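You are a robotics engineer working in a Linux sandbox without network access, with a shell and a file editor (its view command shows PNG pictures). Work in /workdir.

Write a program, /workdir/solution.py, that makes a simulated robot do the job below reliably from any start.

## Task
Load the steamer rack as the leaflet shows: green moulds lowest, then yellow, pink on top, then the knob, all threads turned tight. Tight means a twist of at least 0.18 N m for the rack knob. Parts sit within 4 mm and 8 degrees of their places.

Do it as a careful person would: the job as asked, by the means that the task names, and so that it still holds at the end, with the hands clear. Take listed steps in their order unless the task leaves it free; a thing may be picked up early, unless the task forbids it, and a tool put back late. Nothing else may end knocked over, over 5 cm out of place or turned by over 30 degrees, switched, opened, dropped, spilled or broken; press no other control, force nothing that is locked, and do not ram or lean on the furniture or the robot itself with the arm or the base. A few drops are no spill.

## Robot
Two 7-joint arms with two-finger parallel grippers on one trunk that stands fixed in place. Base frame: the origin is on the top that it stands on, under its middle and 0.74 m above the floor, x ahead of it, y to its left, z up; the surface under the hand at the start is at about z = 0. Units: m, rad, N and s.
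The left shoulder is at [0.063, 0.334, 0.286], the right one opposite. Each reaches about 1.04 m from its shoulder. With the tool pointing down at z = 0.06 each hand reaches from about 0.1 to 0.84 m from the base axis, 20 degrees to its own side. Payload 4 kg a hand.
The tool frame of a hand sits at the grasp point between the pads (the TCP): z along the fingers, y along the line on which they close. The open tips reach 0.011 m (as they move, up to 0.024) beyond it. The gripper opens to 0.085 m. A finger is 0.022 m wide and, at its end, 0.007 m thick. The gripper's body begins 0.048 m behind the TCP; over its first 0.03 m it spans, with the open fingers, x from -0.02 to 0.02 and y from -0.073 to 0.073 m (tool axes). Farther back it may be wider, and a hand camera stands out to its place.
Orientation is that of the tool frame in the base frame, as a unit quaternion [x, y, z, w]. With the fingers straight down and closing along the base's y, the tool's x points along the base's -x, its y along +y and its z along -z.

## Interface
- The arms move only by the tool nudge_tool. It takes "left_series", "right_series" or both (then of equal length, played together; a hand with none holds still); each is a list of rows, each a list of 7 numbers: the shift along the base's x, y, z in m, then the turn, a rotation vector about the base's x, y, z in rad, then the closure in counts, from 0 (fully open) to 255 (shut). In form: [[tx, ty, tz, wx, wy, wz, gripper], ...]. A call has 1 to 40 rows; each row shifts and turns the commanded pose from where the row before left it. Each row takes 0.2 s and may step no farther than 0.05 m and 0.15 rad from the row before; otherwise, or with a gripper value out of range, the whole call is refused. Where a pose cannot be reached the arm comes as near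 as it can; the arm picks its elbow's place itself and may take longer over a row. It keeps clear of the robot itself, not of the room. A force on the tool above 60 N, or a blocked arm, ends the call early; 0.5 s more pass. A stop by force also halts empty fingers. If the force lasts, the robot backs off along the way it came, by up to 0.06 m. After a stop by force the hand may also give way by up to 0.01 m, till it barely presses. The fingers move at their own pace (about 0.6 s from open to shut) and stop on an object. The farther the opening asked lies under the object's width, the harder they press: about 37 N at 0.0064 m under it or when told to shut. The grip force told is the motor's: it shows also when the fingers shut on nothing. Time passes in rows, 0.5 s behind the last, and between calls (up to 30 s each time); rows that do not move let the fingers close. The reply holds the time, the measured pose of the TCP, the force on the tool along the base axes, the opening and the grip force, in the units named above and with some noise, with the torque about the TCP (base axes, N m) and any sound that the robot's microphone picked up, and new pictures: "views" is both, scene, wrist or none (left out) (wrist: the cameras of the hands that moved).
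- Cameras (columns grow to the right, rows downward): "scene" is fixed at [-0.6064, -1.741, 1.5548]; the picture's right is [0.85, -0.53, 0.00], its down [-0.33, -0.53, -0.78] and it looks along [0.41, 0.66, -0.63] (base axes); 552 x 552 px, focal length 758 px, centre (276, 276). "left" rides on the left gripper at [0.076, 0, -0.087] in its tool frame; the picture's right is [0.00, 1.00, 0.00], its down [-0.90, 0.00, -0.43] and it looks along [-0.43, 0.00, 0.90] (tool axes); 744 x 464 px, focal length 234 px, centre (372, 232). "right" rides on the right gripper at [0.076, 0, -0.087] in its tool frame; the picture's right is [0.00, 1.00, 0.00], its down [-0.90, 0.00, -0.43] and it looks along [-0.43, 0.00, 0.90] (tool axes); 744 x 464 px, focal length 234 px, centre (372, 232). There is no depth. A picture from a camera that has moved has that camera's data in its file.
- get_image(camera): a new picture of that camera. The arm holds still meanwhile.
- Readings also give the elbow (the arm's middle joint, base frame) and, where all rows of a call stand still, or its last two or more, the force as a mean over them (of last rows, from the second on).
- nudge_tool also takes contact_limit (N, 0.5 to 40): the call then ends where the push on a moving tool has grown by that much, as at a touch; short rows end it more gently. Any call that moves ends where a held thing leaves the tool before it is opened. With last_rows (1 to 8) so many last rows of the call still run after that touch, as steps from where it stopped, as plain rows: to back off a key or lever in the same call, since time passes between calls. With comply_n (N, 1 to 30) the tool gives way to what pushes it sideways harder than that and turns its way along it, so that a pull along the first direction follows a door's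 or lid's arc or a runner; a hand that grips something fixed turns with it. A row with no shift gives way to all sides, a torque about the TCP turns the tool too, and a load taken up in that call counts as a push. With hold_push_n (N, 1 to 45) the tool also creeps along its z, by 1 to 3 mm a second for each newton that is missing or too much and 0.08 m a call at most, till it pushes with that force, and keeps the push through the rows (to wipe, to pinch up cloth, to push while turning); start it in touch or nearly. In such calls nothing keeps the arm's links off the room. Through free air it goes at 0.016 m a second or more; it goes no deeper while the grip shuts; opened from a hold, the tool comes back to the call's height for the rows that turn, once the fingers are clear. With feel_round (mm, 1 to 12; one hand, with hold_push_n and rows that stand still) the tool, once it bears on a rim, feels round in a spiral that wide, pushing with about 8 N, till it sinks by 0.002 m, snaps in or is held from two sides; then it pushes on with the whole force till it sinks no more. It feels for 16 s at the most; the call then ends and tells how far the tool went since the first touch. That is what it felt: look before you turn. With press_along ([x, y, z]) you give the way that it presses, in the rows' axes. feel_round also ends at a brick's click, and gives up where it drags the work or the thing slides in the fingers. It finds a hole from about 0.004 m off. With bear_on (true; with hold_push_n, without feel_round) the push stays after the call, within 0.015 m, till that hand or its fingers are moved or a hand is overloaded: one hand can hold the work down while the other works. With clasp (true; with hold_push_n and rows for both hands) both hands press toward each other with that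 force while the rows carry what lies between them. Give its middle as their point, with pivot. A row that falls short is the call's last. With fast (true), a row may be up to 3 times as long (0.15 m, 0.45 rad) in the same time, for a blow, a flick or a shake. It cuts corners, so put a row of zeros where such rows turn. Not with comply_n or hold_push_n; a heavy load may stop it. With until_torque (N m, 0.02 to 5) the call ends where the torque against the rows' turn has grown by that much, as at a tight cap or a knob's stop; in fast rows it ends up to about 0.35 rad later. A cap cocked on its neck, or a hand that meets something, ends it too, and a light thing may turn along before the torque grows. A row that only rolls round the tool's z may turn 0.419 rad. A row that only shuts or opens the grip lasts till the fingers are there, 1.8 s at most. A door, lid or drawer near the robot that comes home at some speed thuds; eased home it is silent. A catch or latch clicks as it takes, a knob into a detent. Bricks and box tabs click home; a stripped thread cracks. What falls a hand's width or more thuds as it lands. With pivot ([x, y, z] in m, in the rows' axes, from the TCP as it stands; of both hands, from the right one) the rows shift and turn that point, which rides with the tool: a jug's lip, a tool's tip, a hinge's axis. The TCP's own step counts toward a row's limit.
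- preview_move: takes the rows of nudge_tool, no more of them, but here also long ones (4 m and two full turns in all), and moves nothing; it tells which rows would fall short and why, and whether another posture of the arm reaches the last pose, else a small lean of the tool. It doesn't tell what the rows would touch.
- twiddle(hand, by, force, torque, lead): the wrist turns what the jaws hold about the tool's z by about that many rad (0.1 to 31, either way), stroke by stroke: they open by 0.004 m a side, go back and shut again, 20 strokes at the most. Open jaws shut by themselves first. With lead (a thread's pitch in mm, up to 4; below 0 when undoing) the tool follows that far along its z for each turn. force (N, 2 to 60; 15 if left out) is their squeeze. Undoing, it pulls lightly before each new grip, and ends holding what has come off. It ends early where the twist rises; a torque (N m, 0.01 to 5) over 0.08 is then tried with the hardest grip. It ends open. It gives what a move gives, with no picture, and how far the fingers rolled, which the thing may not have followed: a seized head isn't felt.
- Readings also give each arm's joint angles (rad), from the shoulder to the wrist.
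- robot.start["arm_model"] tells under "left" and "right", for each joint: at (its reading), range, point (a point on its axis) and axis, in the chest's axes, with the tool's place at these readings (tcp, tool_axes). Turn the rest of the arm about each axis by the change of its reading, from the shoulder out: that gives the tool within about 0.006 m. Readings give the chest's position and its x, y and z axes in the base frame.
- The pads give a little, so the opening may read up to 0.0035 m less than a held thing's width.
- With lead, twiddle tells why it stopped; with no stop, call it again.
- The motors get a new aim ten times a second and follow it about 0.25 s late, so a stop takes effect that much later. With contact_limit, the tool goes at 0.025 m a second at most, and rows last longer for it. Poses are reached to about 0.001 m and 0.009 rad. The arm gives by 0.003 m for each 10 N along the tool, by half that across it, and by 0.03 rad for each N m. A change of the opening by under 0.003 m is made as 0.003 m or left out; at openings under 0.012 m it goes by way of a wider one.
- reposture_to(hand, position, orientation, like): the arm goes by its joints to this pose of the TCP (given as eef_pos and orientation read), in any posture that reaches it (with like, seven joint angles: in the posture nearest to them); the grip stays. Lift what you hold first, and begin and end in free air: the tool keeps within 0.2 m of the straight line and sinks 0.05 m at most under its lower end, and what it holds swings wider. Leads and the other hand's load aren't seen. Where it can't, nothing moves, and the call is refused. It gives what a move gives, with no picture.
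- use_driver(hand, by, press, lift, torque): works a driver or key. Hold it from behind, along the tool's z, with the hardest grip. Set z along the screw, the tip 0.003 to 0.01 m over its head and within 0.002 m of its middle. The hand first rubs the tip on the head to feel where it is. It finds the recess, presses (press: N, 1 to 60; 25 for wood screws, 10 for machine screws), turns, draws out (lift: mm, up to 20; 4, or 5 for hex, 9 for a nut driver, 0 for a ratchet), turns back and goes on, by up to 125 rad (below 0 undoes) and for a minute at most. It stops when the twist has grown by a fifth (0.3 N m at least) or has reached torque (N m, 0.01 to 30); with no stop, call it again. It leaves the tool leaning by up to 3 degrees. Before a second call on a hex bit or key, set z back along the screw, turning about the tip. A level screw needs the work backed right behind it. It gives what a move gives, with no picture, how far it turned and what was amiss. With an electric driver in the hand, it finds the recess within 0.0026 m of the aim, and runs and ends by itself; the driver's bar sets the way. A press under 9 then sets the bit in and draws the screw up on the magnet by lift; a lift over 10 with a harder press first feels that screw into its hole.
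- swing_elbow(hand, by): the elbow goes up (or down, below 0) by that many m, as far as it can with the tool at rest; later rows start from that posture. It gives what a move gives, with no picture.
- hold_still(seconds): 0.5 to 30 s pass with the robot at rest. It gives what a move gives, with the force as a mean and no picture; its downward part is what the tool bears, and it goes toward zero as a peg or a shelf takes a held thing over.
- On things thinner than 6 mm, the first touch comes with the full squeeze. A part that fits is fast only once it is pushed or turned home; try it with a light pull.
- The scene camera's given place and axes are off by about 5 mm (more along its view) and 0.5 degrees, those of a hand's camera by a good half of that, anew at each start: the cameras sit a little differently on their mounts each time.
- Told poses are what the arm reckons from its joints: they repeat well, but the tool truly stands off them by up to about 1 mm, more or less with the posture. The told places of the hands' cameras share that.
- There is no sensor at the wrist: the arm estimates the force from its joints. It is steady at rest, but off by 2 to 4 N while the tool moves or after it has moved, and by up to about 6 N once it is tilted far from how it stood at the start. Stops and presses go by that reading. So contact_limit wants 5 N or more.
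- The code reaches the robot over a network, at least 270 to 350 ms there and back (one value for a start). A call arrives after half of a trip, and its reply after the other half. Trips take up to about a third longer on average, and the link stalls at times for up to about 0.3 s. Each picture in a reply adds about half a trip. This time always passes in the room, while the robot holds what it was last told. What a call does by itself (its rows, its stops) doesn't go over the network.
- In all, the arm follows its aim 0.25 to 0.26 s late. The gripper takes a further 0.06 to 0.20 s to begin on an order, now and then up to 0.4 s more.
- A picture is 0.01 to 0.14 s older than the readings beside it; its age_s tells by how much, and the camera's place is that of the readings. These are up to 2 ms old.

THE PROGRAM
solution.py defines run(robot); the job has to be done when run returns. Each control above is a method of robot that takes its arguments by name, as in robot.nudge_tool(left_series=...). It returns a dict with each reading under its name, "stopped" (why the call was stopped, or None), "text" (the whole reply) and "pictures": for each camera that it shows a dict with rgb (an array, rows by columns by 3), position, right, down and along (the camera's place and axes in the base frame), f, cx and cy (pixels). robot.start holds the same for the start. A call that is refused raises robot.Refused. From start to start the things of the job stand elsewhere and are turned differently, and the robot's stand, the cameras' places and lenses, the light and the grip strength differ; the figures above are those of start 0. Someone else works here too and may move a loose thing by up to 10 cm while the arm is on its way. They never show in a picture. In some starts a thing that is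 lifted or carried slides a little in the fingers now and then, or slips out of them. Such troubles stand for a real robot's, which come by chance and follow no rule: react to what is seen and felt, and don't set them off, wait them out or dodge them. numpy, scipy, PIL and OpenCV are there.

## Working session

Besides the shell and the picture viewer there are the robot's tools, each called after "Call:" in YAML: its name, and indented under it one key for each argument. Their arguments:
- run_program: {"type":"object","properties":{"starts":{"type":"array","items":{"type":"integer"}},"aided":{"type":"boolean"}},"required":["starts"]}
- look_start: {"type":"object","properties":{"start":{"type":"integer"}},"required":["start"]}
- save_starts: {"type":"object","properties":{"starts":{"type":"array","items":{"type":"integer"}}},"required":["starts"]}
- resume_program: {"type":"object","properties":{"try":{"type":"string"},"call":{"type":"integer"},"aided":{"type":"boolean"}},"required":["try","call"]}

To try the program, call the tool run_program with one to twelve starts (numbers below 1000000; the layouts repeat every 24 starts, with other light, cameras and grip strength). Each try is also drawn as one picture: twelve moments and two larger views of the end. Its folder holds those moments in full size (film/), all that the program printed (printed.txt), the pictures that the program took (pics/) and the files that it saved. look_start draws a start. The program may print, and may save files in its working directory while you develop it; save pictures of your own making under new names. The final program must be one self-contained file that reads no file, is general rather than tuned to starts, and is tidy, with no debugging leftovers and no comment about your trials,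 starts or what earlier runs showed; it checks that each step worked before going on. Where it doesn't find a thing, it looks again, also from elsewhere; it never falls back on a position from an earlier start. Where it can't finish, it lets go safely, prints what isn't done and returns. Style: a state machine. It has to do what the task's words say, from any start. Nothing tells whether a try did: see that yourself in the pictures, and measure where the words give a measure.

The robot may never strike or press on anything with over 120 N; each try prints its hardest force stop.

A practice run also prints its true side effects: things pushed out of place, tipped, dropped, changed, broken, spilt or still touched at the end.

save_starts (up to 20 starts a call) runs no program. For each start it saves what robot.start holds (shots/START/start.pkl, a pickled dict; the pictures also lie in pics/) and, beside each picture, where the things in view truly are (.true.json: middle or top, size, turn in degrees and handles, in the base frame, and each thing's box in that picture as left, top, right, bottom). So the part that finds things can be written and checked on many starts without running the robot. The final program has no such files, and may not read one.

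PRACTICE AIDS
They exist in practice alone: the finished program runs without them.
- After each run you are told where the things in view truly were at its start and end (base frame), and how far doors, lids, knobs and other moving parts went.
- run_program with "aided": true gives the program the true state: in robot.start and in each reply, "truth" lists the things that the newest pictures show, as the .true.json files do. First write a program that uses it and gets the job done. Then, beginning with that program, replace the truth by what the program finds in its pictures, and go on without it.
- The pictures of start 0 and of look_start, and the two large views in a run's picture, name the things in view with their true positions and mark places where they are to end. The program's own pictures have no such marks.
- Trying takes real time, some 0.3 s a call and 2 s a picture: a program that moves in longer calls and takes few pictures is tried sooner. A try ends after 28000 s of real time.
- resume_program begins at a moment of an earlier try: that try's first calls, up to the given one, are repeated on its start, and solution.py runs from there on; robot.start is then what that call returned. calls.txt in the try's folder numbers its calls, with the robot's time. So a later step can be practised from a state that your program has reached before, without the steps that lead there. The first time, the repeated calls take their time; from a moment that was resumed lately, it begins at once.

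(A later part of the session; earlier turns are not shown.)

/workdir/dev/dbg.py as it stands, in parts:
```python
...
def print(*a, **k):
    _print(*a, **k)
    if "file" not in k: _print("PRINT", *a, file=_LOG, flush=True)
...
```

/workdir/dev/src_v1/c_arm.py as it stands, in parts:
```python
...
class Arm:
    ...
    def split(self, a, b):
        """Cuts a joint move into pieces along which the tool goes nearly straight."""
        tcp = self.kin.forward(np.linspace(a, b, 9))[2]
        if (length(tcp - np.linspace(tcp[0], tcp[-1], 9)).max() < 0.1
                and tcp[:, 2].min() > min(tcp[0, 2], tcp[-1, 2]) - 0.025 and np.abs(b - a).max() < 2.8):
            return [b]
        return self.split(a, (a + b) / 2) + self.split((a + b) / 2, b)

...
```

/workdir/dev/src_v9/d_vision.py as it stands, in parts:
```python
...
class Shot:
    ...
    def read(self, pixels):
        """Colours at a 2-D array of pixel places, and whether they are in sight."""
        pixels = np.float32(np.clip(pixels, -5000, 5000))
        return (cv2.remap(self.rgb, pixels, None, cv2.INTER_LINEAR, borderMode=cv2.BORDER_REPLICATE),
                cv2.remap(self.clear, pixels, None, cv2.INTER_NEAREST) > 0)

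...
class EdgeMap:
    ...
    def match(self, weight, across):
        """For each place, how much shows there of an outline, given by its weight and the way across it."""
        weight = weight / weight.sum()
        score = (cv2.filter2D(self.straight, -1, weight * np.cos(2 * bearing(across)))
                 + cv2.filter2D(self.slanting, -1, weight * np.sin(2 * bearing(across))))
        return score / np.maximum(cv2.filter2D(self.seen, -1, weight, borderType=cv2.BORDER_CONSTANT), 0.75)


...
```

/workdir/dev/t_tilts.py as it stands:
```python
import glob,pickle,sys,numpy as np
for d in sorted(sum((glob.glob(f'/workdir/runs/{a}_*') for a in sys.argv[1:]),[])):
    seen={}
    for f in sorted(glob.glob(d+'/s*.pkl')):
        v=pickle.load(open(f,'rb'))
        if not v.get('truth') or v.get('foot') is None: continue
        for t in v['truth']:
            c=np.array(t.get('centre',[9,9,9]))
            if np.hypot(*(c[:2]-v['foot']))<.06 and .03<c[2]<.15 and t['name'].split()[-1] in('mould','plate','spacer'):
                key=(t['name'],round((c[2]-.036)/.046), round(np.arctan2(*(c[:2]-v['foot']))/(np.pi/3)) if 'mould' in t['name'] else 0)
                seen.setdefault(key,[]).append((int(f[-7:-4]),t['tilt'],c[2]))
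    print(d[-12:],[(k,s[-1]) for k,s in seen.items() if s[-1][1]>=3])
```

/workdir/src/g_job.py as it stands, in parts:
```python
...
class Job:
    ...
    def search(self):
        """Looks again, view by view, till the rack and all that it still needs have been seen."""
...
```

Call:
run_program:
  starts: [212,213,216,219,224,225]
  aided: true

```text
start 212: the program ran to its end; ended at 1378 s after 588 calls; force stops 0; side effects: none; picture: runs/042_start212/film.png
truly, at the start (base frame, m): steamer rack foot middle [0.261, 0.006, 0.081], turned 17.0 degrees; steamer plate middle [0.258, 0.367, 0.014], turned -90.0 degrees; green cake mould middle [0.308, -0.24, 0.021], turned -90.0 degrees; green cake mould middle [0.211, -0.154, 0.021], turned 153.0 degrees; green cake mould middle [0.386, -0.318, 0.021], turned -90.0 degrees; rack spacer middle [0.279, 0.511, 0.013], turned 95.0 degrees; steamer plate middle [0.258, 0.203, 0.014], turned -90.0 degrees; yellow cake mould middle [0.093, -0.225, 0.017], turned -176.0 degrees; yellow cake mould middle [0.308, -0.162, 0.021], turned -90.0 degrees; yellow cake mould middle [0.407, -0.241, 0.021], turned -129.0 degrees; rack spacer middle [0.394, 0.384, 0.017], turned 87.0 degrees; steamer plate middle [0.399, 0.285, 0.014], turned -90.0 degrees; pink cake mould middle [0.23, -0.24, 0.021], turned -90.0 degrees; pink cake mould middle [0.308, -0.318, 0.021], turned -90.0 degrees; pink cake mould middle [0.386, -0.162, 0.021], turned -90.0 degrees; rack knob middle [0.384, 0.162, 0.024], turned -9.0 degrees
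truly, at the end (base frame, m): steamer rack foot middle [0.264, 0.005, 0.081], turned 17.0 degrees; steamer plate middle [0.264, 0.005, 0.136], turned -136.0 degrees; green cake mould middle [0.241, -0.035, 0.036], turned -142.0 degrees; green cake mould middle [0.309, 0.007, 0.036], turned 177.0 degrees; green cake mould middle [0.24, 0.044, 0.036], turned -36.0 degrees; rack spacer middle [0.264, 0.005, 0.113], turned -13.0 degrees; steamer plate middle [0.263, 0.005, 0.044], turned -89.0 degrees; yellow cake mould middle [0.298, -0.027, 0.082], turned 160.0 degrees; yellow cake mould middle [0.275, 0.051, 0.082], turned -72.0 degrees; yellow cake mould middle [0.221, -0.008, 0.082], turned -79.0 degrees; steamer plate middle [0.264, 0.006, 0.09], turned -134.0 degrees; pink cake mould middle [0.219, -0.006, 0.128], turned -50.0 degrees; pink cake mould middle [0.295, -0.028, 0.128], turned -65.0 degrees; pink cake mould middle [0.276, 0.049, 0.128], turned -39.0 degrees; rack knob middle [0.264, 0.005, 0.166], turned -64.0 degrees; red tea towel middle [0.297, -0.475, 0.018], its own corners [[0.353, -0.417, 0.001], [0.391, -0.461, 0.001], [0.2, -0.561, 0.001], [0.229, -0.359, 0.01]], 24% lying open
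inspect: a green mould is askew
inspect: a yellow mould is askew
inspect: a pink mould is askew
The rack is loaded and its knob is tight.

start 213: the program ran to its end; ended at 1311 s after 612 calls; force stops 0; side effects: none; picture: runs/042_start213/film.png
truly, at the start (base frame, m): steamer rack foot middle [0.298, -0.156, 0.081], turned -84.0 degrees; steamer plate middle [0.258, 0.217, 0.014], turned -90.0 degrees; green cake mould middle [0.308, -0.39, 0.021], turned -90.0 degrees; green cake mould middle [0.23, -0.312, 0.021], turned -90.0 degrees; green cake mould middle [0.386, -0.468, 0.021], turned -90.0 degrees; rack spacer middle [0.472, 0.372, 0.013], turned -102.0 degrees; steamer plate middle [0.258, 0.053, 0.014], turned -90.0 degrees; yellow cake mould middle [0.107, -0.46, 0.017], turned -149.0 degrees; yellow cake mould middle [0.308, -0.312, 0.021], turned -90.0 degrees; yellow cake mould middle [0.386, -0.39, 0.021], turned -90.0 degrees; rack spacer middle [0.305, 0.345, 0.013], turned 50.0 degrees; steamer plate middle [0.399, 0.135, 0.014], turned -90.0 degrees; pink cake mould middle [0.23, -0.39, 0.021], turned -90.0 degrees; pink cake mould middle [0.308, -0.468, 0.021], turned -90.0 degrees; pink cake mould middle [0.402, -0.287, 0.021], turned 20.0 degrees; rack knob middle [0.413, 0.015, 0.024], turned -90.0 degrees
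truly, at the end (base frame, m): steamer rack foot middle [0.296, -0.156, 0.081], turned -87.0 degrees; steamer plate middle [0.296, -0.156, 0.136], turned 156.0 degrees; green cake mould middle [0.282, -0.199, 0.036], turned -5.0 degrees; steamer plate middle [0.295, -0.156, 0.044], turned 163.0 degrees; steamer plate middle [0.296, -0.157, 0.09], turned 163.0 degrees; pink cake mould middle [0.34, -0.152, 0.128], turned -42.0 degrees; pink cake mould middle [0.268, -0.12, 0.128], turned -21.0 degrees; pink cake mould middle [0.276, -0.198, 0.128], turned 57.0 degrees; rack knob middle [0.296, -0.156, 0.166], turned -126.0 degrees; red tea towel middle [0.297, -0.625, 0.018], its own corners [[0.353, -0.567, 0.001], [0.391, -0.611, 0.001], [0.2, -0.711, 0.001], [0.23, -0.509, 0.01]], 24% lying open; rack tray middle [0.328, 0.135, 0.007], turned -90.0 degrees; mould tray middle [0.308, -0.39, 0.007], turned -90.0 degrees
carry: the right hand did not arrive: stopped in row 3 (right hand): the held thing left the tool; the commanded pose is now the measured one
inspect: a green mould is askew
inspect: a yellow mould is askew
inspect: a yellow mould is askew
inspect: a pink mould is askew
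The rack is loaded and its knob is tight.

start 216: the program ran to its end; ended at 1408 s after 555 calls; force stops 0; side effects: none; picture: runs/042_start216/film.png
truly, at the start (base frame, m): steamer rack foot middle [0.248, -0.143, 0.081], turned -150.0 degrees; steamer plate middle [0.258, 0.217, 0.014], turned -90.0 degrees; green cake mould middle [0.308, -0.39, 0.021], turned -90.0 degrees; green cake mould middle [0.23, -0.312, 0.021], turned -90.0 degrees; green cake mould middle [0.386, -0.468, 0.021], turned -90.0 degrees; rack spacer middle [0.371, 0.358, 0.013], turned -156.0 degrees; steamer plate middle [0.258, 0.053, 0.014], turned -90.0 degrees; yellow cake mould middle [0.308, -0.312, 0.021], turned -90.0 degrees; yellow cake mould middle [0.386, -0.39, 0.021], turned -90.0 degrees; rack spacer middle [0.434, 0.363, 0.013], turned 168.0 degrees; steamer plate middle [0.399, 0.135, 0.014], turned -90.0 degrees; pink cake mould middle [0.214, -0.451, 0.021], turned 169.0 degrees; pink cake mould middle [0.308, -0.468, 0.021], turned -90.0 degrees; pink cake mould middle [0.386, -0.312, 0.021], turned -90.0 degrees; rack knob middle [0.397, -0.123, 0.02], turned 35.0 degrees; steamer leaflet middle [0.569, -0.516, 0.133], turned -93.0 degrees
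truly, at the end (base frame, m): steamer rack foot middle [0.247, -0.144, 0.081], turned -150.0 degrees; steamer plate middle [0.247, -0.144, 0.136], turned 166.0 degrees; green cake mould middle [0.213, -0.116, 0.036], turned 124.0 degrees; steamer plate middle [0.248, -0.144, 0.09], turned -71.0 degrees; yellow cake mould middle [0.213, -0.114, 0.082], turned -2.0 degrees; steamer plate middle [0.247, -0.145, 0.044], turned 170.0 degrees; pink cake mould middle [0.29, -0.131, 0.128], turned -128.0 degrees; pink cake mould middle [0.214, -0.113, 0.128], turned -1.0 degrees; pink cake mould middle [0.234, -0.19, 0.129], turned 6.0 degrees; rack knob middle [0.247, -0.144, 0.166], turned 53.0 degrees; red tea towel middle [0.297, -0.625, 0.018], its own corners [[0.353, -0.567, 0.001], [0.39, -0.611, 0.001], [0.2, -0.711, 0.001], [0.229, -0.509, 0.01]], 24% lying open; rack tray middle [0.328, 0.135, 0.007], turned -90.0 degrees; mould tray middle [0.308, -0.39, 0.007], turned -90.0 degrees
inspect: a green mould is askew
inspect: a yellow mould is askew
inspect: a pink mould is askew
approach: the right arm has no room to go on
The rack is loaded and its knob is tight.

start 219: the program ran to its end; ended at 1349 s after 586 calls; force stops 0; side effects: none; picture: runs/042_start219/film.png
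truly, at the start (base frame, m): steamer rack foot middle [0.328, -0.22, 0.081], turned -95.0 degrees; steamer plate middle [0.292, 0.166, 0.014], turned -90.0 degrees; green cake mould middle [0.358, -0.44, 0.021], turned -90.0 degrees; green cake mould middle [0.261, -0.35, 0.021], turned 79.0 degrees; green cake mould middle [0.436, -0.518, 0.021], turned -90.0 degrees; rack spacer middle [0.469, 0.189, 0.017], turned 179.0 degrees; steamer plate middle [0.291, 0.002, 0.014], turned -90.0 degrees; yellow cake mould middle [0.171, -0.445, 0.017], turned -96.0 degrees; yellow cake mould middle [0.358, -0.362, 0.021], turned -90.0 degrees; yellow cake mould middle [0.436, -0.44, 0.021], turned -90.0 degrees; rack spacer middle [0.512, 0.294, 0.013], turned 59.0 degrees; steamer plate middle [0.432, 0.083, 0.014], turned -90.0 degrees; pink cake mould middle [0.28, -0.44, 0.021], turned -90.0 degrees; pink cake mould middle [0.358, -0.518, 0.021], turned -90.0 degrees; pink cake mould middle [0.436, -0.362, 0.021], turned -90.0 degrees; rack knob middle [0.451, -0.188, 0.02], turned 101.0 degrees
truly, at the end (base frame, m): steamer rack foot middle [0.327, -0.219, 0.081], turned -96.0 degrees; steamer plate middle [0.327, -0.219, 0.136], turned 150.0 degrees; green cake mould middle [0.311, -0.263, 0.036], turned -66.0 degrees; steamer plate middle [0.327, -0.218, 0.044], turned -79.0 degrees; yellow cake mould middle [0.372, -0.212, 0.082], turned -38.0 degrees; yellow cake mould middle [0.297, -0.183, 0.082], turned -92.0 degrees; yellow cake mould middle [0.309, -0.263, 0.082], turned -63.0 degrees; steamer plate middle [0.326, -0.219, 0.09], turned 159.0 degrees; pink cake mould middle [0.304, -0.179, 0.128], turned -28.0 degrees; pink cake mould middle [0.374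, -0.218, 0.128], turned -42.0 degrees; pink cake mould middle [0.304, -0.257, 0.128], turned -122.0 degrees; rack knob middle [0.327, -0.219, 0.166], turned 77.0 degrees; rack tray middle [0.361, 0.084, 0.007], turned -90.0 degrees; red tea towel middle [0.347, -0.675, 0.018], its own corners [[0.403, -0.617, 0.001], [0.441, -0.661, 0.001], [0.25, -0.761, 0.001], [0.28, -0.559, 0.01]], 24% lying open; mould tray middle [0.358, -0.44, 0.007], turned -90.0 degrees
inspect: a green mould is askew
inspect: a yellow mould is askew
inspect: a pink mould is askew
The rack is loaded and its knob is tight.

start 224: the program ran to its end; ended at 1088 s after 312 calls; force stops 0; side effects: none; picture: runs/042_start224/film.png
truly, at the start (base frame, m): steamer rack foot middle [0.404, -0.005, 0.081], turned 57.0 degrees; steamer plate middle [0.292, 0.364, 0.014], turned -88.0 degrees; green cake mould middle [0.358, -0.24, 0.021], turned -90.0 degrees; green cake mould middle [0.27, -0.159, 0.021], turned 7.0 degrees; green cake mould middle [0.436, -0.318, 0.021], turned -90.0 degrees; rack spacer middle [0.403, 0.537, 0.013], turned 153.0 degrees; steamer plate middle [0.299, 0.2, 0.014], turned -88.0 degrees; yellow cake mould middle [0.157, -0.282, 0.017], turned 107.0 degrees; yellow cake mould middle [0.358, -0.162, 0.021], turned -90.0 degrees; yellow cake mould middle [0.436, -0.24, 0.021], turned -90.0 degrees; rack spacer middle [0.49, 0.431, 0.017], turned 145.0 degrees; steamer plate middle [0.436, 0.287, 0.014], turned -88.0 degrees; pink cake mould middle [0.28, -0.24, 0.021], turned -90.0 degrees; pink cake mould middle [0.358, -0.318, 0.021], turned -90.0 degrees; pink cake mould middle [0.436, -0.162, 0.021], turned -90.0 degrees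; rack knob middle [0.455, 0.168, 0.024], turned -88.0 degrees
truly, at the end (base frame, m): steamer rack foot middle [0.404, -0.005, 0.081], turned 57.0 degrees; steamer plate middle [0.292, 0.364, 0.014], turned -88.0 degrees; green cake mould middle [0.379, -0.044, 0.036], turned -153.0 degrees; green cake mould middle [0.45, -0.005, 0.036], turned 5.0 degrees; green cake mould middle [0.381, 0.037, 0.036], turned -162.0 degrees; rack spacer middle [0.403, 0.537, 0.013], turned 153.0 degrees; steamer plate middle [0.403, -0.005, 0.044], turned -91.0 degrees; yellow cake mould middle [0.4, -0.052, 0.085], turned 83.0 degrees; yellow cake mould middle [0.366, 0.022, 0.082], turned -25.0 degrees; yellow cake mould middle [0.446, -0.009, 0.1], turned -52.0 degrees; steamer plate middle [0.403, -0.005, 0.09], turned -67.0 degrees; pink cake mould middle [0.28, -0.24, 0.021], turned -90.0 degrees; pink cake mould middle [0.358, -0.318, 0.021], turned -90.0 degrees; pink cake mould middle [0.436, -0.162, 0.021], turned -90.0 degrees; rack knob middle [0.455, 0.168, 0.024], turned -88.0 degrees; rack tray middle [0.365, 0.284, 0.007], turned -88.0 degrees
grasp: the green mould is not in the fingers
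inspect: a green mould is askew
check: the yellow mould is not seen in its place
not found: yellow mould
Not done: yellow mould, spacer, plate, pink mould, pink mould, pink mould, knob

start 225: the program ran to its end; ended at 1176 s after 347 calls; force stops 0; side effects: none; picture: runs/042_start225/film.png
truly, at the start (base frame, m): steamer rack foot middle [0.377, -0.216, 0.081], turned 87.0 degrees; steamer plate middle [0.268, 0.164, 0.014], turned -83.0 degrees; green cake mould middle [0.358, -0.44, 0.021], turned -90.0 degrees; green cake mould middle [0.28, -0.362, 0.021], turned -90.0 degrees; green cake mould middle [0.436, -0.518, 0.021], turned -90.0 degrees; rack spacer middle [0.439, 0.256, 0.017], turned -174.0 degrees; steamer plate middle [0.289, 0.001, 0.014], turned -83.0 degrees; yellow cake mould middle [0.28, -0.518, 0.021], turned -90.0 degrees; yellow cake mould middle [0.358, -0.362, 0.021], turned -90.0 degrees; yellow cake mould middle [0.436, -0.44, 0.021], turned -90.0 degrees; rack spacer middle [0.466, 0.215, 0.017], turned -127.0 degrees; steamer plate middle [0.418, 0.101, 0.014], turned -83.0 degrees; pink cake mould middle [0.195, -0.498, 0.017], turned -141.0 degrees; pink cake mould middle [0.358, -0.518, 0.021], turned -90.0 degrees; pink cake mould middle [0.436, -0.362, 0.021], turned -90.0 degrees; rack knob middle [0.448, -0.016, 0.024], turned -83.0 degrees
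truly, at the end (base frame, m): steamer rack foot middle [0.377, -0.216, 0.081], turned 87.0 degrees; steamer plate middle [0.268, 0.164, 0.014], turned -83.0 degrees; green cake mould middle [0.35, -0.252, 0.038], turned -99.0 degrees; green cake mould middle [0.356, -0.175, 0.036], turned -151.0 degrees; rack spacer middle [0.439, 0.256, 0.017], turned -174.0 degrees; steamer plate middle [0.376, -0.217, 0.044], turned -94.0 degrees; yellow cake mould middle [0.422, -0.217, 0.082], turned 15.0 degrees; yellow cake mould middle [0.351, -0.256, 0.082], turned -115.0 degrees; yellow cake mould middle [0.355, -0.177, 0.082], turned -27.0 degrees; steamer plate middle [0.376, -0.217, 0.09], turned 149.0 degrees; pink cake mould middle [0.195, -0.498, 0.017], turned -141.0 degrees; pink cake mould middle [0.358, -0.518, 0.021], turned -90.0 degrees; pink cake mould middle [0.436, -0.362, 0.021], turned -90.0 degrees; rack knob middle [0.448, -0.016, 0.024], turned -83.0 degrees; rack tray middle [0.348, 0.092, 0.007], turned -83.0 degrees; red tea towel middle [0.347, -0.675, 0.018], its own corners [[0.403, -0.617, 0.001], [0.44, -0.661, 0.001], [0.25, -0.761, 0.001], [0.279, -0.559, 0.01]], 24% lying open
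carry: the left hand did not arrive: stopped in row 3 (left hand): the held thing left the tool; the commanded pose is now the measured one
inspect: a green mould is askew
carry: the right hand did not arrive: stopped in row 3 (right hand): the held thing left the tool; the commanded pose is now the measured one
grasp: the fingers met something on their way down to the green mould
grasp: the fingers met something on their way down to the green mould
grasp: the yellow mould is not in the fingers
seat: the right hand did not arrive: stopped in row 5 (right hand): the held thing left the tool; the commanded pose is now the measured one
not found: yellow mould
Not done: yellow mould, spacer, plate, pink mould, pink mould, pink mould, knob
```

```bash
cd /workdir; export OMP_NUM_THREADS=1; grep -c leant runs/042*/log.txt; for s in 224 225; do echo "#### $s"; grep -nE "^PRINT|COCK|FALLEN|LOOSE|LEAN|  plan |^== (inspect|take_out|set_down|give_up)" runs/042_start$s/log.txt | cut -c1-190; done
```

```text
runs/042_start212/log.txt:0
runs/042_start213/log.txt:0
runs/042_start216/log.txt:0
runs/042_start219/log.txt:0
runs/042_start224/log.txt:0
runs/042_start225/log.txt:0
#### 224
28:  plan left plate [0.2991 0.2003] -> [ 0.4047 -0.0047] az 30->28 tilt 38 cost 0.71 legs 5 cpu 3.3
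70:  plan right green mould [ 0.2709 -0.1583] -> [ 0.4509 -0.0039] az -30->-30 tilt 20 cost 0.38 legs 5 cpu 1.3
85:PRINT grasp: the green mould is not in the fingers
96:  plan right green mould [ 0.2958 -0.167 ] -> [ 0.4509 -0.0039] az 30->45 tilt 10 cost 0.38 legs 2 cpu 1.0
106:  LOOSE green mould [ 0.2986 -0.1695] 0 0 -> (array([ 0.2984, -0.1692]), 0, 0)
135:  plan right green mould [ 0.3588 -0.2398] -> [ 0.382  -0.0447] az -30->-75 tilt 10 cost 0.33 legs 2 cpu 0.8
144:  LOOSE green mould [ 0.3581 -0.2395] 0 0 -> (array([ 0.3583, -0.2399]), 0, 0)
174:  plan right green mould [ 0.4369 -0.3179] -> [0.3817 0.0356] az -120->-195 tilt 10 cost 0.41 legs 3 cpu 0.6
183:  LOOSE green mould [ 0.4377 -0.3179] 0 0 -> (array([ 0.4374, -0.3178]), 0, 0)
210:COCK th 11 up 4.5 s 2.0 [0, 0, 0]
218:COCK th 13 up 3.6 s 3.6 [0, 0, 12]
227:== inspect (rack 4)
234:  LEAN [ 0.4509 -0.0049] level 0.65 best 0.50 at 0
235:  LEAN [ 0.3809 -0.0429] level 0.53 best 0.49 at 0
236:  LEAN [0.383  0.0367] level 0.08 best 0.48 at 14
243:  LEAN [ 0.4507 -0.005 ] level 0.69 best 0.50 at 0
244:  LEAN [ 0.3808 -0.0433] level 0.70 best 0.52 at 0
245:  LEAN [0.3826 0.0363] level 0.15 best 0.59 at 10
246:PRINT inspect: a green mould is askew
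247:== take_out (rack 4)
248:  plan right green mould [0.3826 0.0363] -> [ 0.4374 -0.3178] az 165->120 tilt 10 cost 0.28 legs 2 cpu 1.7
260:== set_down (rack 3)
269:  FALLEN green mould (array([ 0.4402, -0.3205]), 0, 0)
271:  plan right green mould [ 0.4402 -0.3205] -> [0.3826 0.0363] az 120->165 tilt 10 cost 0.31 legs 2 cpu 0.6
280:  LOOSE green mould [ 0.4402 -0.3205] 0 0 -> (array([ 0.4405, -0.3212]), 0, 0)
309:== inspect (rack 4)
316:  LEAN [ 0.4509 -0.0048] level 0.64 best 0.48 at 0
317:  LEAN [ 0.3809 -0.043 ] level 0.53 best 0.50 at 0
318:  LEAN [0.3828 0.0366] level 0.60 best 0.45 at 0
325:  LEAN [ 0.4509 -0.0047] level 0.70 best 0.51 at 0
326:  LEAN [ 0.381 -0.043] level 0.71 best 0.49 at 0
327:  LEAN [0.3828 0.0367] level 0.61 best 0.47 at 0
331:  plan left spacer [0.4912 0.4332] -> [ 0.4049 -0.0037] az -90->-150 tilt 38 cost 0.93 legs 4 cpu 1.2
392:  plan left plate [0.4368 0.2876] -> [ 0.404  -0.0044] az -135->-139 tilt 38 cost 1.10 legs 3 cpu 1.5
435:  plan right yellow mould [ 0.1595 -0.2825] -> [ 0.3811 -0.0447] az -15->-90 tilt 40 cost 0.99 legs 7 cpu 2.1
473:  plan right yellow mould [ 0.3589 -0.1614] -> [0.3832 0.0358] az -75->-60 tilt 10 cost 0.34 legs 2 cpu 0.9
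511:  plan right yellow mould [ 0.4368 -0.2397] -> [ 0.4512 -0.0068] az -90->-45 tilt 10 cost 0.25 legs 3 cpu 0.6
546:COCK th 18 up 6.3 s 3.4 [0, 0, 0]
554:COCK th 9 up 1.6 s 3.0 [0, 0, 0]
562:COCK th 18 up 7.3 s 1.0 [8, 0, 0]
589:PRINT check: the yellow mould is not seen in its place
595:  FALLEN yellow mould None
600:  FALLEN yellow mould None
608:  FALLEN yellow mould None
615:  FALLEN yellow mould None
620:  FALLEN yellow mould None
625:  FALLEN yellow mould None
629:  FALLEN yellow mould None
634:  FALLEN yellow mould None
640:  FALLEN yellow mould None
649:  FALLEN yellow mould None
655:  FALLEN yellow mould None
659:  FALLEN yellow mould None
666:  FALLEN yellow mould None
667:PRINT not found: yellow mould
668:== give_up (rack 8)
669:PRINT Not done: yellow mould, spacer, plate, pink mould, pink mould, pink mould, knob
#### 225
37:  plan left plate [0.2884 0.0005] -> [ 0.3766 -0.2179] az 45->37 tilt 38 cost 0.70 legs 5 cpu 3.1
57:PRINT carry: the left hand did not arrive: stopped in row 3 (left hand): the held thing left the tool; the commanded pose is now the measured one
66:  plan left plate [0.2899 0.0006] -> [ 0.3766 -0.2179] az 60->53 tilt 38 cost 0.56 legs 2 cpu 2.0
76:  LOOSE plate [0.2892 0.0009] 0 7 -> (array([0.2894, 0.0008]), 0, 7)
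110:  plan right green mould [ 0.2791 -0.3625] -> [ 0.4217 -0.216 ] az -45->-30 tilt 20 cost 0.42 legs 5 cpu 1.5
149:  plan right green mould [ 0.3567 -0.4406] -> [ 0.3516 -0.2568] az -60->-75 tilt 10 cost 0.29 legs 2 cpu 0.7
194:  plan right green mould [ 0.4294 -0.5162] -> [ 0.3507 -0.1789] az -150->-195 tilt 10 cost 0.54 legs 3 cpu 0.7
238:== inspect (rack 4)
245:  LEAN [ 0.4222 -0.2137] level 0.43 best 0.68 at 7
246:  LEAN [ 0.3564 -0.2586] level 0.62 best 0.32 at 0
247:  LEAN [ 0.3504 -0.1792] level 0.59 best 0.48 at 0
255:  LEAN [ 0.4224 -0.2137] level 0.17 best 0.51 at 10
256:  LEAN [ 0.3566 -0.2586] level 0.68 best 0.52 at 0
257:  LEAN [ 0.3506 -0.1791] level 0.70 best 0.56 at 0
258:PRINT inspect: a green mould is askew
259:== take_out (rack 4)
260:  plan right green mould [ 0.4224 -0.2137] -> [0.2885 0.0017] az -30->15 tilt 10 cost 0.41 legs 6 cpu 1.7
274:PRINT carry: the right hand did not arrive: stopped in row 3 (right hand): the held thing left the tool; the commanded pose is now the measured one
287:  plan right green mould [ 0.4204 -0.2172] -> [ 0.4224 -0.2137] az -30->-30 tilt 30 cost 0.73 legs 4 cpu 6.5
296:  LOOSE green mould [ 0.4177 -0.2176] 0 0 -> (array([ 0.4207, -0.2172]), 0, 0)
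301:PRINT grasp: the fingers met something on their way down to the green mould
312:  plan right green mould [ 0.4202 -0.2179] -> [ 0.4224 -0.2137] az 0->15 tilt 30 cost 0.88 legs 4 cpu 5.0
323:  LOOSE green mould [ 0.4179 -0.218 ] 0 0 -> (array([ 0.4206, -0.2198]), 0, 0)
328:PRINT grasp: the fingers met something on their way down to the green mould
341:  plan right green mould [ 0.4201 -0.2178] -> [ 0.4224 -0.2137] az 30->30 tilt 30 cost 0.79 legs 4 cpu 5.5
352:  LOOSE green mould [ 0.4174 -0.2168] 0 0 -> (array([ 0.4209, -0.218 ]), 0, 0)
389:== inspect (rack 4)
396:  LEAN [ 0.3495 -0.256 ] level 0.53 best 0.45 at 0
397:  LEAN [ 0.3553 -0.1766] level 0.53 best 0.47 at 0
398:  LEAN [ 0.4212 -0.2213] level 0.64 best 0.52 at 0
403:  plan left spacer [0.4659 0.2154] -> [ 0.3754 -0.218 ] az -120->-195 tilt 38 cost 0.77 legs 4 cpu 0.8
458:  plan left plate [0.4177 0.101 ] -> [ 0.3741 -0.2186] az -135->-267 tilt 38 cost 0.69 legs 3 cpu 0.7
468:  LOOSE plate [0.4168 0.0987] 0 8 -> (array([0.417 , 0.0986]), 0, 8)
508:  plan right yellow mould [ 0.2787 -0.5183] -> [ 0.4216 -0.2238] az -60->0 tilt 10 cost 0.23 legs 2 cpu 3.2
561:  plan right yellow mould [ 0.3569 -0.3625] -> [ 0.3576 -0.1741] az -60->-45 tilt 10 cost 0.25 legs 2 cpu 1.1
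575:PRINT grasp: the yellow mould is not in the fingers
586:  plan right yellow mould [ 0.2801 -0.3833] -> [ 0.3457 -0.2529] az -60->-90 tilt 20 cost 0.37 legs 2 cpu 0.7
595:  LOOSE yellow mould [ 0.2798 -0.384 ] 0 0 -> (array([ 0.2797, -0.3839]), 0, 0)
624:  plan right yellow mould [ 0.4342 -0.4407] -> [ 0.3507 -0.1772] az -120->-75 tilt 10 cost 0.24 legs 2 cpu 0.5
633:  LOOSE yellow mould [ 0.4353 -0.4408] 0 0 -> (array([ 0.4353, -0.4406]), 0, 0)
660:COCK th 9 up 3.8 s 1.4 [0, 0, 0]
665:PRINT seat: the right hand did not arrive: stopped in row 5 (right hand): the held thing left the tool; the commanded pose is now the measured one
672:  FALLEN yellow mould None
676:  FALLEN yellow mould None
682:  FALLEN yellow mould None
687:  FALLEN yellow mould None
692:  FALLEN yellow mould None
699:  FALLEN yellow mould None
712:  FALLEN yellow mould None
719:  FALLEN yellow mould None
726:  FALLEN yellow mould None
732:  FALLEN yellow mould None
738:  FALLEN yellow mould None
742:  FALLEN yellow mould None
749:  FALLEN yellow mould None
756:  FALLEN yellow mould None
757:PRINT not found: yellow mould
758:== give_up (rack 8)
759:PRINT Not done: yellow mould, spacer, plate, pink mould, pink mould, pink mould, knob
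```

```bash
cd /workdir; export OMP_NUM_THREADS=1; python3 dev/t_tilts.py 042; for s in 212 213 216 219; do echo "#### $s"; grep -E "COCK|LEAN|^PRINT" runs/042_start$s/log.txt | sed -E 's/  LEAN \[[^]]*\]//' | cut -c1-70 | tr '\n' ';' | fold -w 240; echo; done
```

```text
042_start212 [(('green cake mould', 0, 0), (20, 8, np.float64(0.039))), (('yellow cake mould', 2, -3), (47, 19, np.float64(0.148))), (('yellow cake mould', 2, -2), (49, 19, np.float64(0.149))), (('yellow cake mould', 1, -3), (44, 8, np.float64(0.085)))]
042_start213 []
042_start216 [(('pink cake mould', 2, -3), (69, 6, np.float64(0.13)))]
042_start219 []
042_start224 [(('yellow cake mould', 1, -3), (58, 8, np.float64(0.085)))]
042_start225 [(('green cake mould', 1, 2), (32, 6, np.float64(0.103))), (('green cake mould', 0, -2), (66, 4, np.float64(0.038))), (('green cake mould', 1, 1), (31, 6, np.float64(0.103)))]
#### 212
COCK th 18 up 6.7 s 2.0 [0, 0, 0];COCK th 15 up 5.3 s 1.2 [0, 0, 0];COCK th 15 up 5.3 s 3.5 [0, 0, 8]; level 0.69 best 0.58 at 0; level 0.69 best 0.50 at 0; level 0.19 best 0.57 at 7; level 0.63 best 0.56 at 0; level 0.71 best 0.54 at 0; le
vel 0.40 best 0.70 at 7;PRINT inspect: a green mould is askew; level 0.62 best 0.55 at 0; level 0.75 best 0.55 at 0; level 0.71 best 0.54 at 0;COCK th 13 up 4.6 s 1.2 [0, 0, 8]; level 0.69 best 0.53 at 0; level 0.78 best 0.52 at 0; level 0.
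39 best 0.66 at 7; level 0.76 best 0.55 at 0; level 0.69 best 0.56 at 0; level 0.44 best 0.77 at 7;PRINT inspect: a yellow mould is askew; level 0.65 best 0.53 at 0; level 0.73 best 0.33 at 0; level 0.73 best 0.34 at 0;COCK th 15 up 5.0 s 3
.4 [0, 0, 6]; level 0.73 best 0.38 at 0; level 0.62 best 0.52 at 0; level 0.28 best 0.60 at 7; level 0.79 best 0.50 at 0; level 0.73 best 0.55 at 0; level 0.22 best 0.66 at 7;PRINT inspect: a pink mould is askew; level 0.62 best 0.57 at 0; 
level 0.73 best 0.52 at 0; level 0.73 best 0.41 at 0;PRINT The rack is loaded and its knob is tight.;
#### 213
PRINT carry: the right hand did not arrive: stopped in row 3 (right ha;COCK th -13 up 4.4 s 1.5 [0, 0, 0];COCK th -13 up 4.4 s 2.6 [0, 0, 0];COCK th -11 up 2.6 s 2.0 [0, 0, 0];COCK th -11 up 4.7 s 2.0 [0, 0, 8]; level 0.63 best 0.57 at 0; l
evel 0.69 best 0.57 at 0; level 0.07 best 0.47 at 10; level 0.67 best 0.51 at 0; level 0.69 best 0.51 at 0; level 0.44 best 0.59 at 7;PRINT inspect: a green mould is askew; level 0.65 best 0.57 at 0; level 0.70 best 0.59 at 0; level 0.68 be
st 0.52 at 0;COCK th -18 up 6.8 s 2.5 [0, 0, 5];COCK th -15 up 5.3 s 3.4 [5, 0, 6]; level 0.21 best 0.68 at 7; level 0.75 best 0.58 at 0; level 0.37 best 0.66 at 7; level 0.34 best 0.60 at 7; level 0.73 best 0.51 at 0; level 0.49 best 0.56 
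at 7;PRINT inspect: a yellow mould is askew; level 0.71 best 0.50 at 0; level 0.49 best 0.59 at 7; level 0.71 best 0.38 at 0; level 0.73 best 0.58 at 0; level 0.38 best 0.65 at 7; level 0.64 best 0.57 at 0;PRINT inspect: a yellow mould is a
skew; level 0.74 best 0.58 at 0; level 0.65 best 0.57 at 0; level 0.74 best 0.54 at 0;COCK th 9 up 3.3 s 2.4 [0, 0, 0];COCK th 15 up 5.8 s 2.6 [0, 0, 8]; level 0.64 best 0.58 at 0; level 0.74 best 0.58 at 0; level 0.15 best 0.48 at 7; level
 0.69 best 0.40 at 0; level 0.73 best 0.50 at 0; level 0.15 best 0.62 at 10;PRINT inspect: a pink mould is askew; level 0.65 best 0.57 at 0; level 0.75 best 0.55 at 0; level 0.52 best 0.42 at 0;PRINT The rack is loaded and its knob is tight
.;
#### 216
COCK th 9 up 3.0 s 2.0 [0, 0, 8]; level 0.63 best 0.56 at 0; level 0.75 best 0.52 at 0; level 0.19 best 0.65 at 7; level 0.74 best 0.52 at 0; level 0.74 best 0.42 at 0; level 0.17 best 0.62 at 7;PRINT inspect: a green mould is askew; level 
0.62 best 0.55 at 0; level 0.76 best 0.54 at 0; level 0.72 best 0.55 at 0;COCK th 13 up 5.4 s 2.1 [0, 0, 9]; level 0.65 best 0.35 at 0; level 0.77 best 0.46 at 0; level 0.35 best 0.52 at 7; level 0.76 best 0.52 at 0; level 0.71 best 0.54 at
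 0; level 0.14 best 0.64 at 10;PRINT inspect: a yellow mould is askew; level 0.70 best 0.43 at 0; level 0.78 best 0.53 at 0; level 0.68 best 0.50 at 0;COCK th 11 up 3.0 s 3.5 [0, 0, 6]; level 0.76 best 0.50 at 0; level 0.65 best 0.49 at 0; 
level 0.45 best 0.74 at 7; level 0.65 best 0.56 at 0; level 0.76 best 0.54 at 0; level 0.37 best 0.47 at 7;PRINT inspect: a pink mould is askew;PRINT approach: the right arm has no room to go on; level 0.63 best 0.48 at 0; level 0.71 best 0
.50 at 0; level 0.36 best 0.44 at 7; level 0.76 best 0.45 at 0; level 0.75 best 0.45 at 0; level 0.52 best 0.57 at 7;PRINT The rack is loaded and its knob is tight.;
#### 219
COCK th -15 up 4.5 s 1.1 [0, 0, 0];COCK th -13 up 5.0 s 1.4 [0, 0, 0];COCK th -18 up 6.8 s 3.8 [0, 0, 30]; level 0.64 best 0.57 at 0; level 0.75 best 0.49 at 0; level 0.02 best 0.47 at 32; level 0.74 best 0.49 at 0; level 0.75 best 0.39 at 
0; level 0.18 best 0.35 at 25;PRINT inspect: a green mould is askew; level 0.65 best 0.59 at 0; level 0.78 best 0.52 at 0; level 0.71 best 0.53 at 0;COCK th 13 up 4.3 s 2.9 [0, 0, 9]; level 0.68 best 0.47 at 0; level 0.76 best 0.44 at 0; le
vel 0.19 best 0.68 at 7; level 0.75 best 0.52 at 0; level 0.77 best 0.43 at 0; level 0.21 best 0.68 at 10;PRINT inspect: a yellow mould is askew; level 0.71 best 0.51 at 0; level 0.76 best 0.45 at 0; level 0.77 best 0.51 at 0;COCK th 15 up 
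4.5 s 3.8 [0, 0, 0];COCK th 13 up 4.1 s 3.2 [0, 0, 4];COCK th 9 up 3.1 s 3.5 [0, 0, 32]; level 0.78 best 0.48 at 0; level 0.69 best 0.51 at 0; level 0.18 best 0.21 at 7; level 0.77 best 0.37 at 0; level 0.74 best 0.46 at 0; level 0.05 best 
0.47 at 25;PRINT inspect: a pink mould is askew; level 0.78 best 0.46 at 0; level 0.72 best 0.48 at 0; level 0.56 best 0.43 at 0;PRINT The rack is loaded and its knob is tight.;
```

```bash
cd /workdir; export OMP_NUM_THREADS=1; sed -n 108,237p runs/042_start225/log.txt | grep -vE "^  fit" | sed -E 's/M \[[^]]*\] //; s/q \[[^]]*\] //' | cut -c1-235 | grep -vE "== (choose|approach|grasp|carry)" | tail -75
```

```text
  #65 t182.8 r 3 {} pos [ 0.2822 -0.3662  0.1167] F [-1.5, 1.0, -2.1] open 0.052 grip 18.2 stop None 
  #66 t186.7 r 15 {} pos [ 0.426  -0.2186  0.1266] F [-0.8, 0.0, -1.2] open 0.052 grip 17.6 stop None 
== align (rack 1)
  #67 shot s013 right
    truth near rack: [('stefo', [0.377, -0.216, 0.081], 87.0, 0), ('gremo', [0.423, -0.217, 0.097], -75.0, 0), ('stepl', [0.376, -0.216, 0.044], -90.0, 0)]
  disc plate (array([-0.5, -0.9]), -0.3)
  #68 t188.4 r 1 {} pos [ 0.4246 -0.2197  0.1263] F [-0.7, 0.1, -1.4] open 0.052 grip 18.2 stop None 
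== seat (rack 1)
  #69 t191.7 r 4 {'contact_limit': 8} pos [ 0.4245 -0.2189  0.0664] F [-0.1, 1.2, 0.6] open 0.052 grip 17.9 stop None 
== release (rack 1)
  #70 t193.1 r 1 {} pos [ 0.4245 -0.219   0.0666] F [-0.2, 1.3, 1.0] open 0.068 grip 0.1 stop None 
  #71 t195.6 r 8 {} pos [ 0.4249 -0.2194  0.2114] F [-1.7, 0.2, -1.5] open 0.068 grip 0.1 stop None 
== check (rack 2)
  #72 shot s014 right
    truth near rack: [('stefo', [0.377, -0.216, 0.081], 87.0, 0), ('gremo', [0.422, -0.217, 0.036], -75.0, 0), ('stepl', [0.376, -0.216, 0.044], -90.0, 0)]
  disc plate (array([-0.1, -0.5]), -0.2)
  plan right green mould [ 0.3567 -0.4406] -> [ 0.3516 -0.2568] az -60->-75 tilt 10 cost 0.29 legs 2 cpu 0.7
  #73 t197.9 r 1 {} pos [ 0.4249 -0.2194  0.2115] F [-1.8, 0.5, -1.3] open 0.068 grip 0.1 stop None 
  #74 t202.3 r 17 {} pos [ 0.3862 -0.4929  0.0995] F [-1.3, 1.0, 0.1] open 0.068 grip 0.2 stop None 
  #75 shot s015 right
    truth near rack: [('stefo', [0.377, -0.216, 0.081], 87.0, 0), ('gremo', [0.422, -0.217, 0.036], -75.0, 0), ('stepl', [0.376, -0.216, 0.044], -90.0, 0)]
  #76 t205.2 r 5 {} pos [ 0.358  -0.4425  0.0741] F [-1.5, 0.2, -0.3] open 0.068 grip 0.0 stop None 
  #77 t207.0 r 2 {'contact_limit': 8} pos [ 0.3576 -0.442   0.0497] F [-1.6, 1.0, 0.3] open 0.068 grip 0.0 stop None 
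  #78 t208.7 r 1 {} pos [ 0.3576 -0.4422  0.05  ] F [-1.5, 1.1, 0.5] open 0.0515 grip 17.5 stop None 
  #79 t210.1 r 3 {} pos [ 0.3582 -0.4431  0.0596] F [-1.1, 1.4, -1.9] open 0.0515 grip 17.7 stop None 
  #80 t211.5 r 3 {} pos [ 0.3571 -0.443   0.1158] F [-0.5, 1.4, -1.5] open 0.0515 grip 17.7 stop None 
  #81 t214.4 r 10 {} pos [ 0.3521 -0.2593  0.126 ] F [-0.4, 0.2, -1.5] open 0.0512 grip 17.8 stop None 
== align (rack 2)
  #82 shot s016 right
    truth near rack: [('stefo', [0.377, -0.216, 0.081], 87.0, 0), ('gremo', [0.352, -0.258, 0.093], -108.0, 0), ('gremo', [0.422, -0.217, 0.036], -75.0, 0), ('stepl', [0.376, -0.216, 0.044], -90.0, 0)]
  disc plate (array([0.3, 0. ]), 0.2)
  #83 t216.2 r 1 {} pos [ 0.3536 -0.2617  0.1257] F [-0.4, 0.6, -1.0] open 0.0512 grip 17.4 stop None 
== align (rack 2)
  #84 shot s017 right
    truth near rack: [('stefo', [0.377, -0.216, 0.081], 87.0, 0), ('gremo', [0.353, -0.26, 0.093], -108.0, 0), ('gremo', [0.422, -0.217, 0.036], -75.0, 0), ('stepl', [0.376, -0.216, 0.044], -90.0, 0)]
  disc plate (array([-0.1,  0.2]), -0.0)
  #85 t217.9 r 1 {} pos [ 0.3527 -0.2622  0.1257] F [0.2, 1.0, -0.8] open 0.0512 grip 16.5 stop None 
== seat (rack 2)
  #86 t221.6 r 4 {'contact_limit': 8} pos [ 0.3533 -0.2601  0.0681] F [0.4, 3.1, 1.4] open 0.0512 grip 17.4 stop stopped in row 4 (right hand): the force on the tool changed by as much as was asked; the commanded pose now lies on the r
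== release (rack 2)
  #87 t222.9 r 1 {} pos [ 0.3528 -0.2616  0.0674] F [-0.7, 1.6, 0.5] open 0.0685 grip 0.1 stop None 
  #88 t225.3 r 8 {} pos [ 0.3529 -0.2617  0.2127] F [0.4, 0.1, -1.6] open 0.0685 grip 0.0 stop None 
== check (rack 3)
  #89 shot s018 right
    truth near rack: [('stefo', [0.377, -0.216, 0.081], 87.0, 0), ('gremo', [0.356, -0.257, 0.036], -94.0, 0), ('gremo', [0.421, -0.212, 0.039], -110.0, 8), ('stepl', [0.377, -0.217, 0.044], -86.0, 0)]
  disc plate (array([ 0.7, -0.3]), 3.8)
  plan right green mould [ 0.4294 -0.5162] -> [ 0.3507 -0.1789] az -150->-195 tilt 10 cost 0.54 legs 3 cpu 0.7
  #90 t227.9 r 1 {} pos [ 0.3528 -0.2617  0.2124] F [0.4, 0.2, -1.6] open 0.0685 grip 0.2 stop None 
  #91 t232.5 r 18 {} pos [ 0.3772 -0.548   0.0985] F [0.3, 0.7, 0.2] open 0.068 grip 0.2 stop None 
  #92 shot s019 right
    truth near rack: [('stefo', [0.377, -0.216, 0.081], 87.0, 0), ('gremo', [0.356, -0.257, 0.036], -94.0, 0), ('gremo', [0.421, -0.212, 0.039], -110.0, 8), ('stepl', [0.377, -0.217, 0.044], -86.0, 0)]
  #93 t235.6 r 5 {} pos [ 0.4338 -0.521   0.073 ] F [0.3, 0.5, 0.3] open 0.068 grip 0.0 stop None 
  #94 t237.4 r 2 {'contact_limit': 8} pos [ 0.4333 -0.5205  0.048 ] F [1.0, 0.0, -0.3] open 0.068 grip 0.1 stop None 
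  #95 t239.1 r 1 {} pos [ 0.4332 -0.5207  0.0483] F [1.0, -0.1, -0.2] open 0.0515 grip 17.8 stop None 
  #96 t240.5 r 3 {} pos [ 0.4331 -0.5213  0.0591] F [0.2, -0.4, -1.2] open 0.0515 grip 17.9 stop None 
  #97 t242.0 r 3 {} pos [ 0.4274 -0.519   0.1158] F [0.4, 0.3, -0.9] open 0.0515 grip 18.1 stop None 
  #98 t247.1 r 21 {} pos [ 0.3482 -0.1799  0.2318] F [0.0, -0.2, -0.5] open 0.0515 grip 18.6 stop None 
== align (rack 3)
  #99 shot s020 right
    truth near rack: [('gremo', [0.356, -0.257, 0.036], -94.0, 0), ('gremo', [0.421, -0.212, 0.039], -110.0, 8), ('gremo', [0.351, -0.18, 0.205], -135.0, 0), ('stepl', [0.377, -0.217, 0.044], -86.0, 0)]
  disc plate (array([0.4, 0.3]), 0.4)
  #100 t248.8 r 1 {} pos [ 0.3477 -0.1771  0.2319] F [0.2, -1.6, -0.2] open 0.0515 grip 17.3 stop None 
== align (rack 3)
  #101 shot s021 right
    truth near rack: [('gremo', [0.356, -0.257, 0.036], -94.0, 0), ('gremo', [0.421, -0.212, 0.039], -110.0, 8), ('gremo', [0.351, -0.178, 0.204], -135.0, 0), ('stepl', [0.377, -0.217, 0.044], -86.0, 0)]
  disc plate (array([ 0. , -0.2]), -0.1)
  #102 t250.6 r 1 {} pos [ 0.3477 -0.1771  0.2319] F [0.1, -1.6, -0.3] open 0.0515 grip 17.8 stop None 
== seat (rack 3)
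  #103 t258.1 r 9 {'contact_limit': 8} pos [ 0.3463 -0.1777  0.0644] F [-0.6, 1.5, -0.3] open 0.0515 grip 17.5 stop None 
  #104 t259.4 r 1 {} pos [ 0.3471 -0.1771  0.064 ] F [-0.3, 1.4, -0.1] open 0.0685 grip 0.0 stop None 
  #106 t262.3 r 8 {} pos [ 0.3482 -0.1794  0.2091] F [-0.4, 0.3, -1.2] open 0.0685 grip 0.2 stop None 
== check (rack 4)
  #107 shot s022 right
    truth near rack: [('gremo', [0.357, -0.257, 0.036], -93.0, 0), ('gremo', [0.42, -0.211, 0.039], -109.0, 8), ('gremo', [0.35, -0.178, 0.036], -136.0, 0), ('stepl', [0.377, -0.217, 0.044], -85.0, 0)]
  disc plate (array([-0.2,  0.4]), 0.8)
```

```bash
cd /workdir; export OMP_NUM_THREADS=1; cat > dev/t_slips.py <<'EOF'
import re,glob,sys
for d in sorted(sum((glob.glob(f'/workdir/runs/{r}_start*') for r in sys.argv[1:]),[])):
    try: L=open(d+'/log.txt').read().split('\n')
    except FileNotFoundError: continue
    st=''; k=0; plan=''
    for l in L:
        if l.startswith('== '): st=l[3:]; k=0
        if l.startswith('  plan'): plan=' '.join(l.split()[1:4])
        if re.match(r'  #\d+ t',l):
            k+=1
            if 'held thing left' in l: print(d[-12:],st,'call',k,plan,re.search(r'pos \[[^]]*\]',l).group(0),re.search(r'row \d+',l).group(0),l.split()[3])
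EOF
python3 dev/t_slips.py 024 029 036 037 039 040 041 042
```

```text
/024_start26 carry (rack 0) call 2 left plate [0.2091 pos [0.2074 0.1976 0.1021] row 3 3
/024_start26 seat (rack 5) call 2 left plate [0.3501 pos [ 0.2346 -0.0182  0.1255] row 5 5
/024_start26 carry (rack 8) call 2 right yellow mould pos [ 0.3385 -0.2398  0.1163] row 3 3
/029_start54 carry (rack 8) call 2 left yellow mould pos [-0.0166 -0.242   0.0869] row 3 3
/029_start58 carry (rack 13) call 2 right pink mould pos [ 0.4586 -0.3692  0.1141] row 3 3
/029_start61 carry (rack 11) call 2 right pink mould pos [ 0.175  -0.2382  0.1161] row 4 4
/029_start63 carry (rack 11) call 3 right pink mould pos [ 0.3493 -0.3137  0.1761] row 9 21
/029_start67 carry (rack 8) call 2 right yellow mould pos [ 0.433  -0.2377  0.116 ] row 3 3
/036_start54 carry (rack 0) call 2 left plate [0.2065 pos [0.207  0.1975 0.1007] row 3 3
/037_start70 carry (rack 13) call 3 right pink mould pos [ 0.4443 -0.1283  0.1753] row 5 11
/037_start79 carry (rack 2) call 2 right green mould pos [ 0.3593 -0.2416  0.1158] row 3 3
/037_start89 carry (rack 0) call 2 left plate [0.2086 pos [0.2077 0.1949 0.1023] row 3 3
/037_start89 carry (rack 2) call 2 right green mould pos [ 0.1943 -0.1372  0.1167] row 3 3
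039_start209 carry (rack 1) call 2 right green mould pos [ 0.2712 -0.2444  0.0801] row 2 3
/040_start89 carry (rack 0) call 2 left plate [0.2086 pos [0.2104 0.1938 0.1023] row 3 3
/040_start89 seat (rack 2) call 63 right green mould pos [ 0.2624 -0.0493  0.1012] row 2 2
/040_start92 seat (rack 2) call 12 right green mould pos [ 0.2394 -0.04    0.0752] row 3 3
/040_start92 seat (rack 3) call 40 right green mould pos [0.24   0.0494 0.0835] row 1 2
041_start213 carry (rack 3) call 2 right green mould pos [ 0.3796 -0.4753  0.1147] row 3 3
042_start213 carry (rack 1) call 1 right green mould pos [ 0.2352 -0.3147  0.0609] row 3 3
042_start225 carry (rack 0) call 2 left plate [0.2884 pos [0.2939 0.0064 0.1013] row 3 3
042_start225 carry (rack 3) call 2 right green mould pos [ 0.4242 -0.2164  0.1256] row 3 3
042_start225 seat (rack 8) call 13 right yellow mould pos [ 0.353  -0.1842  0.1474] row 5 5
```

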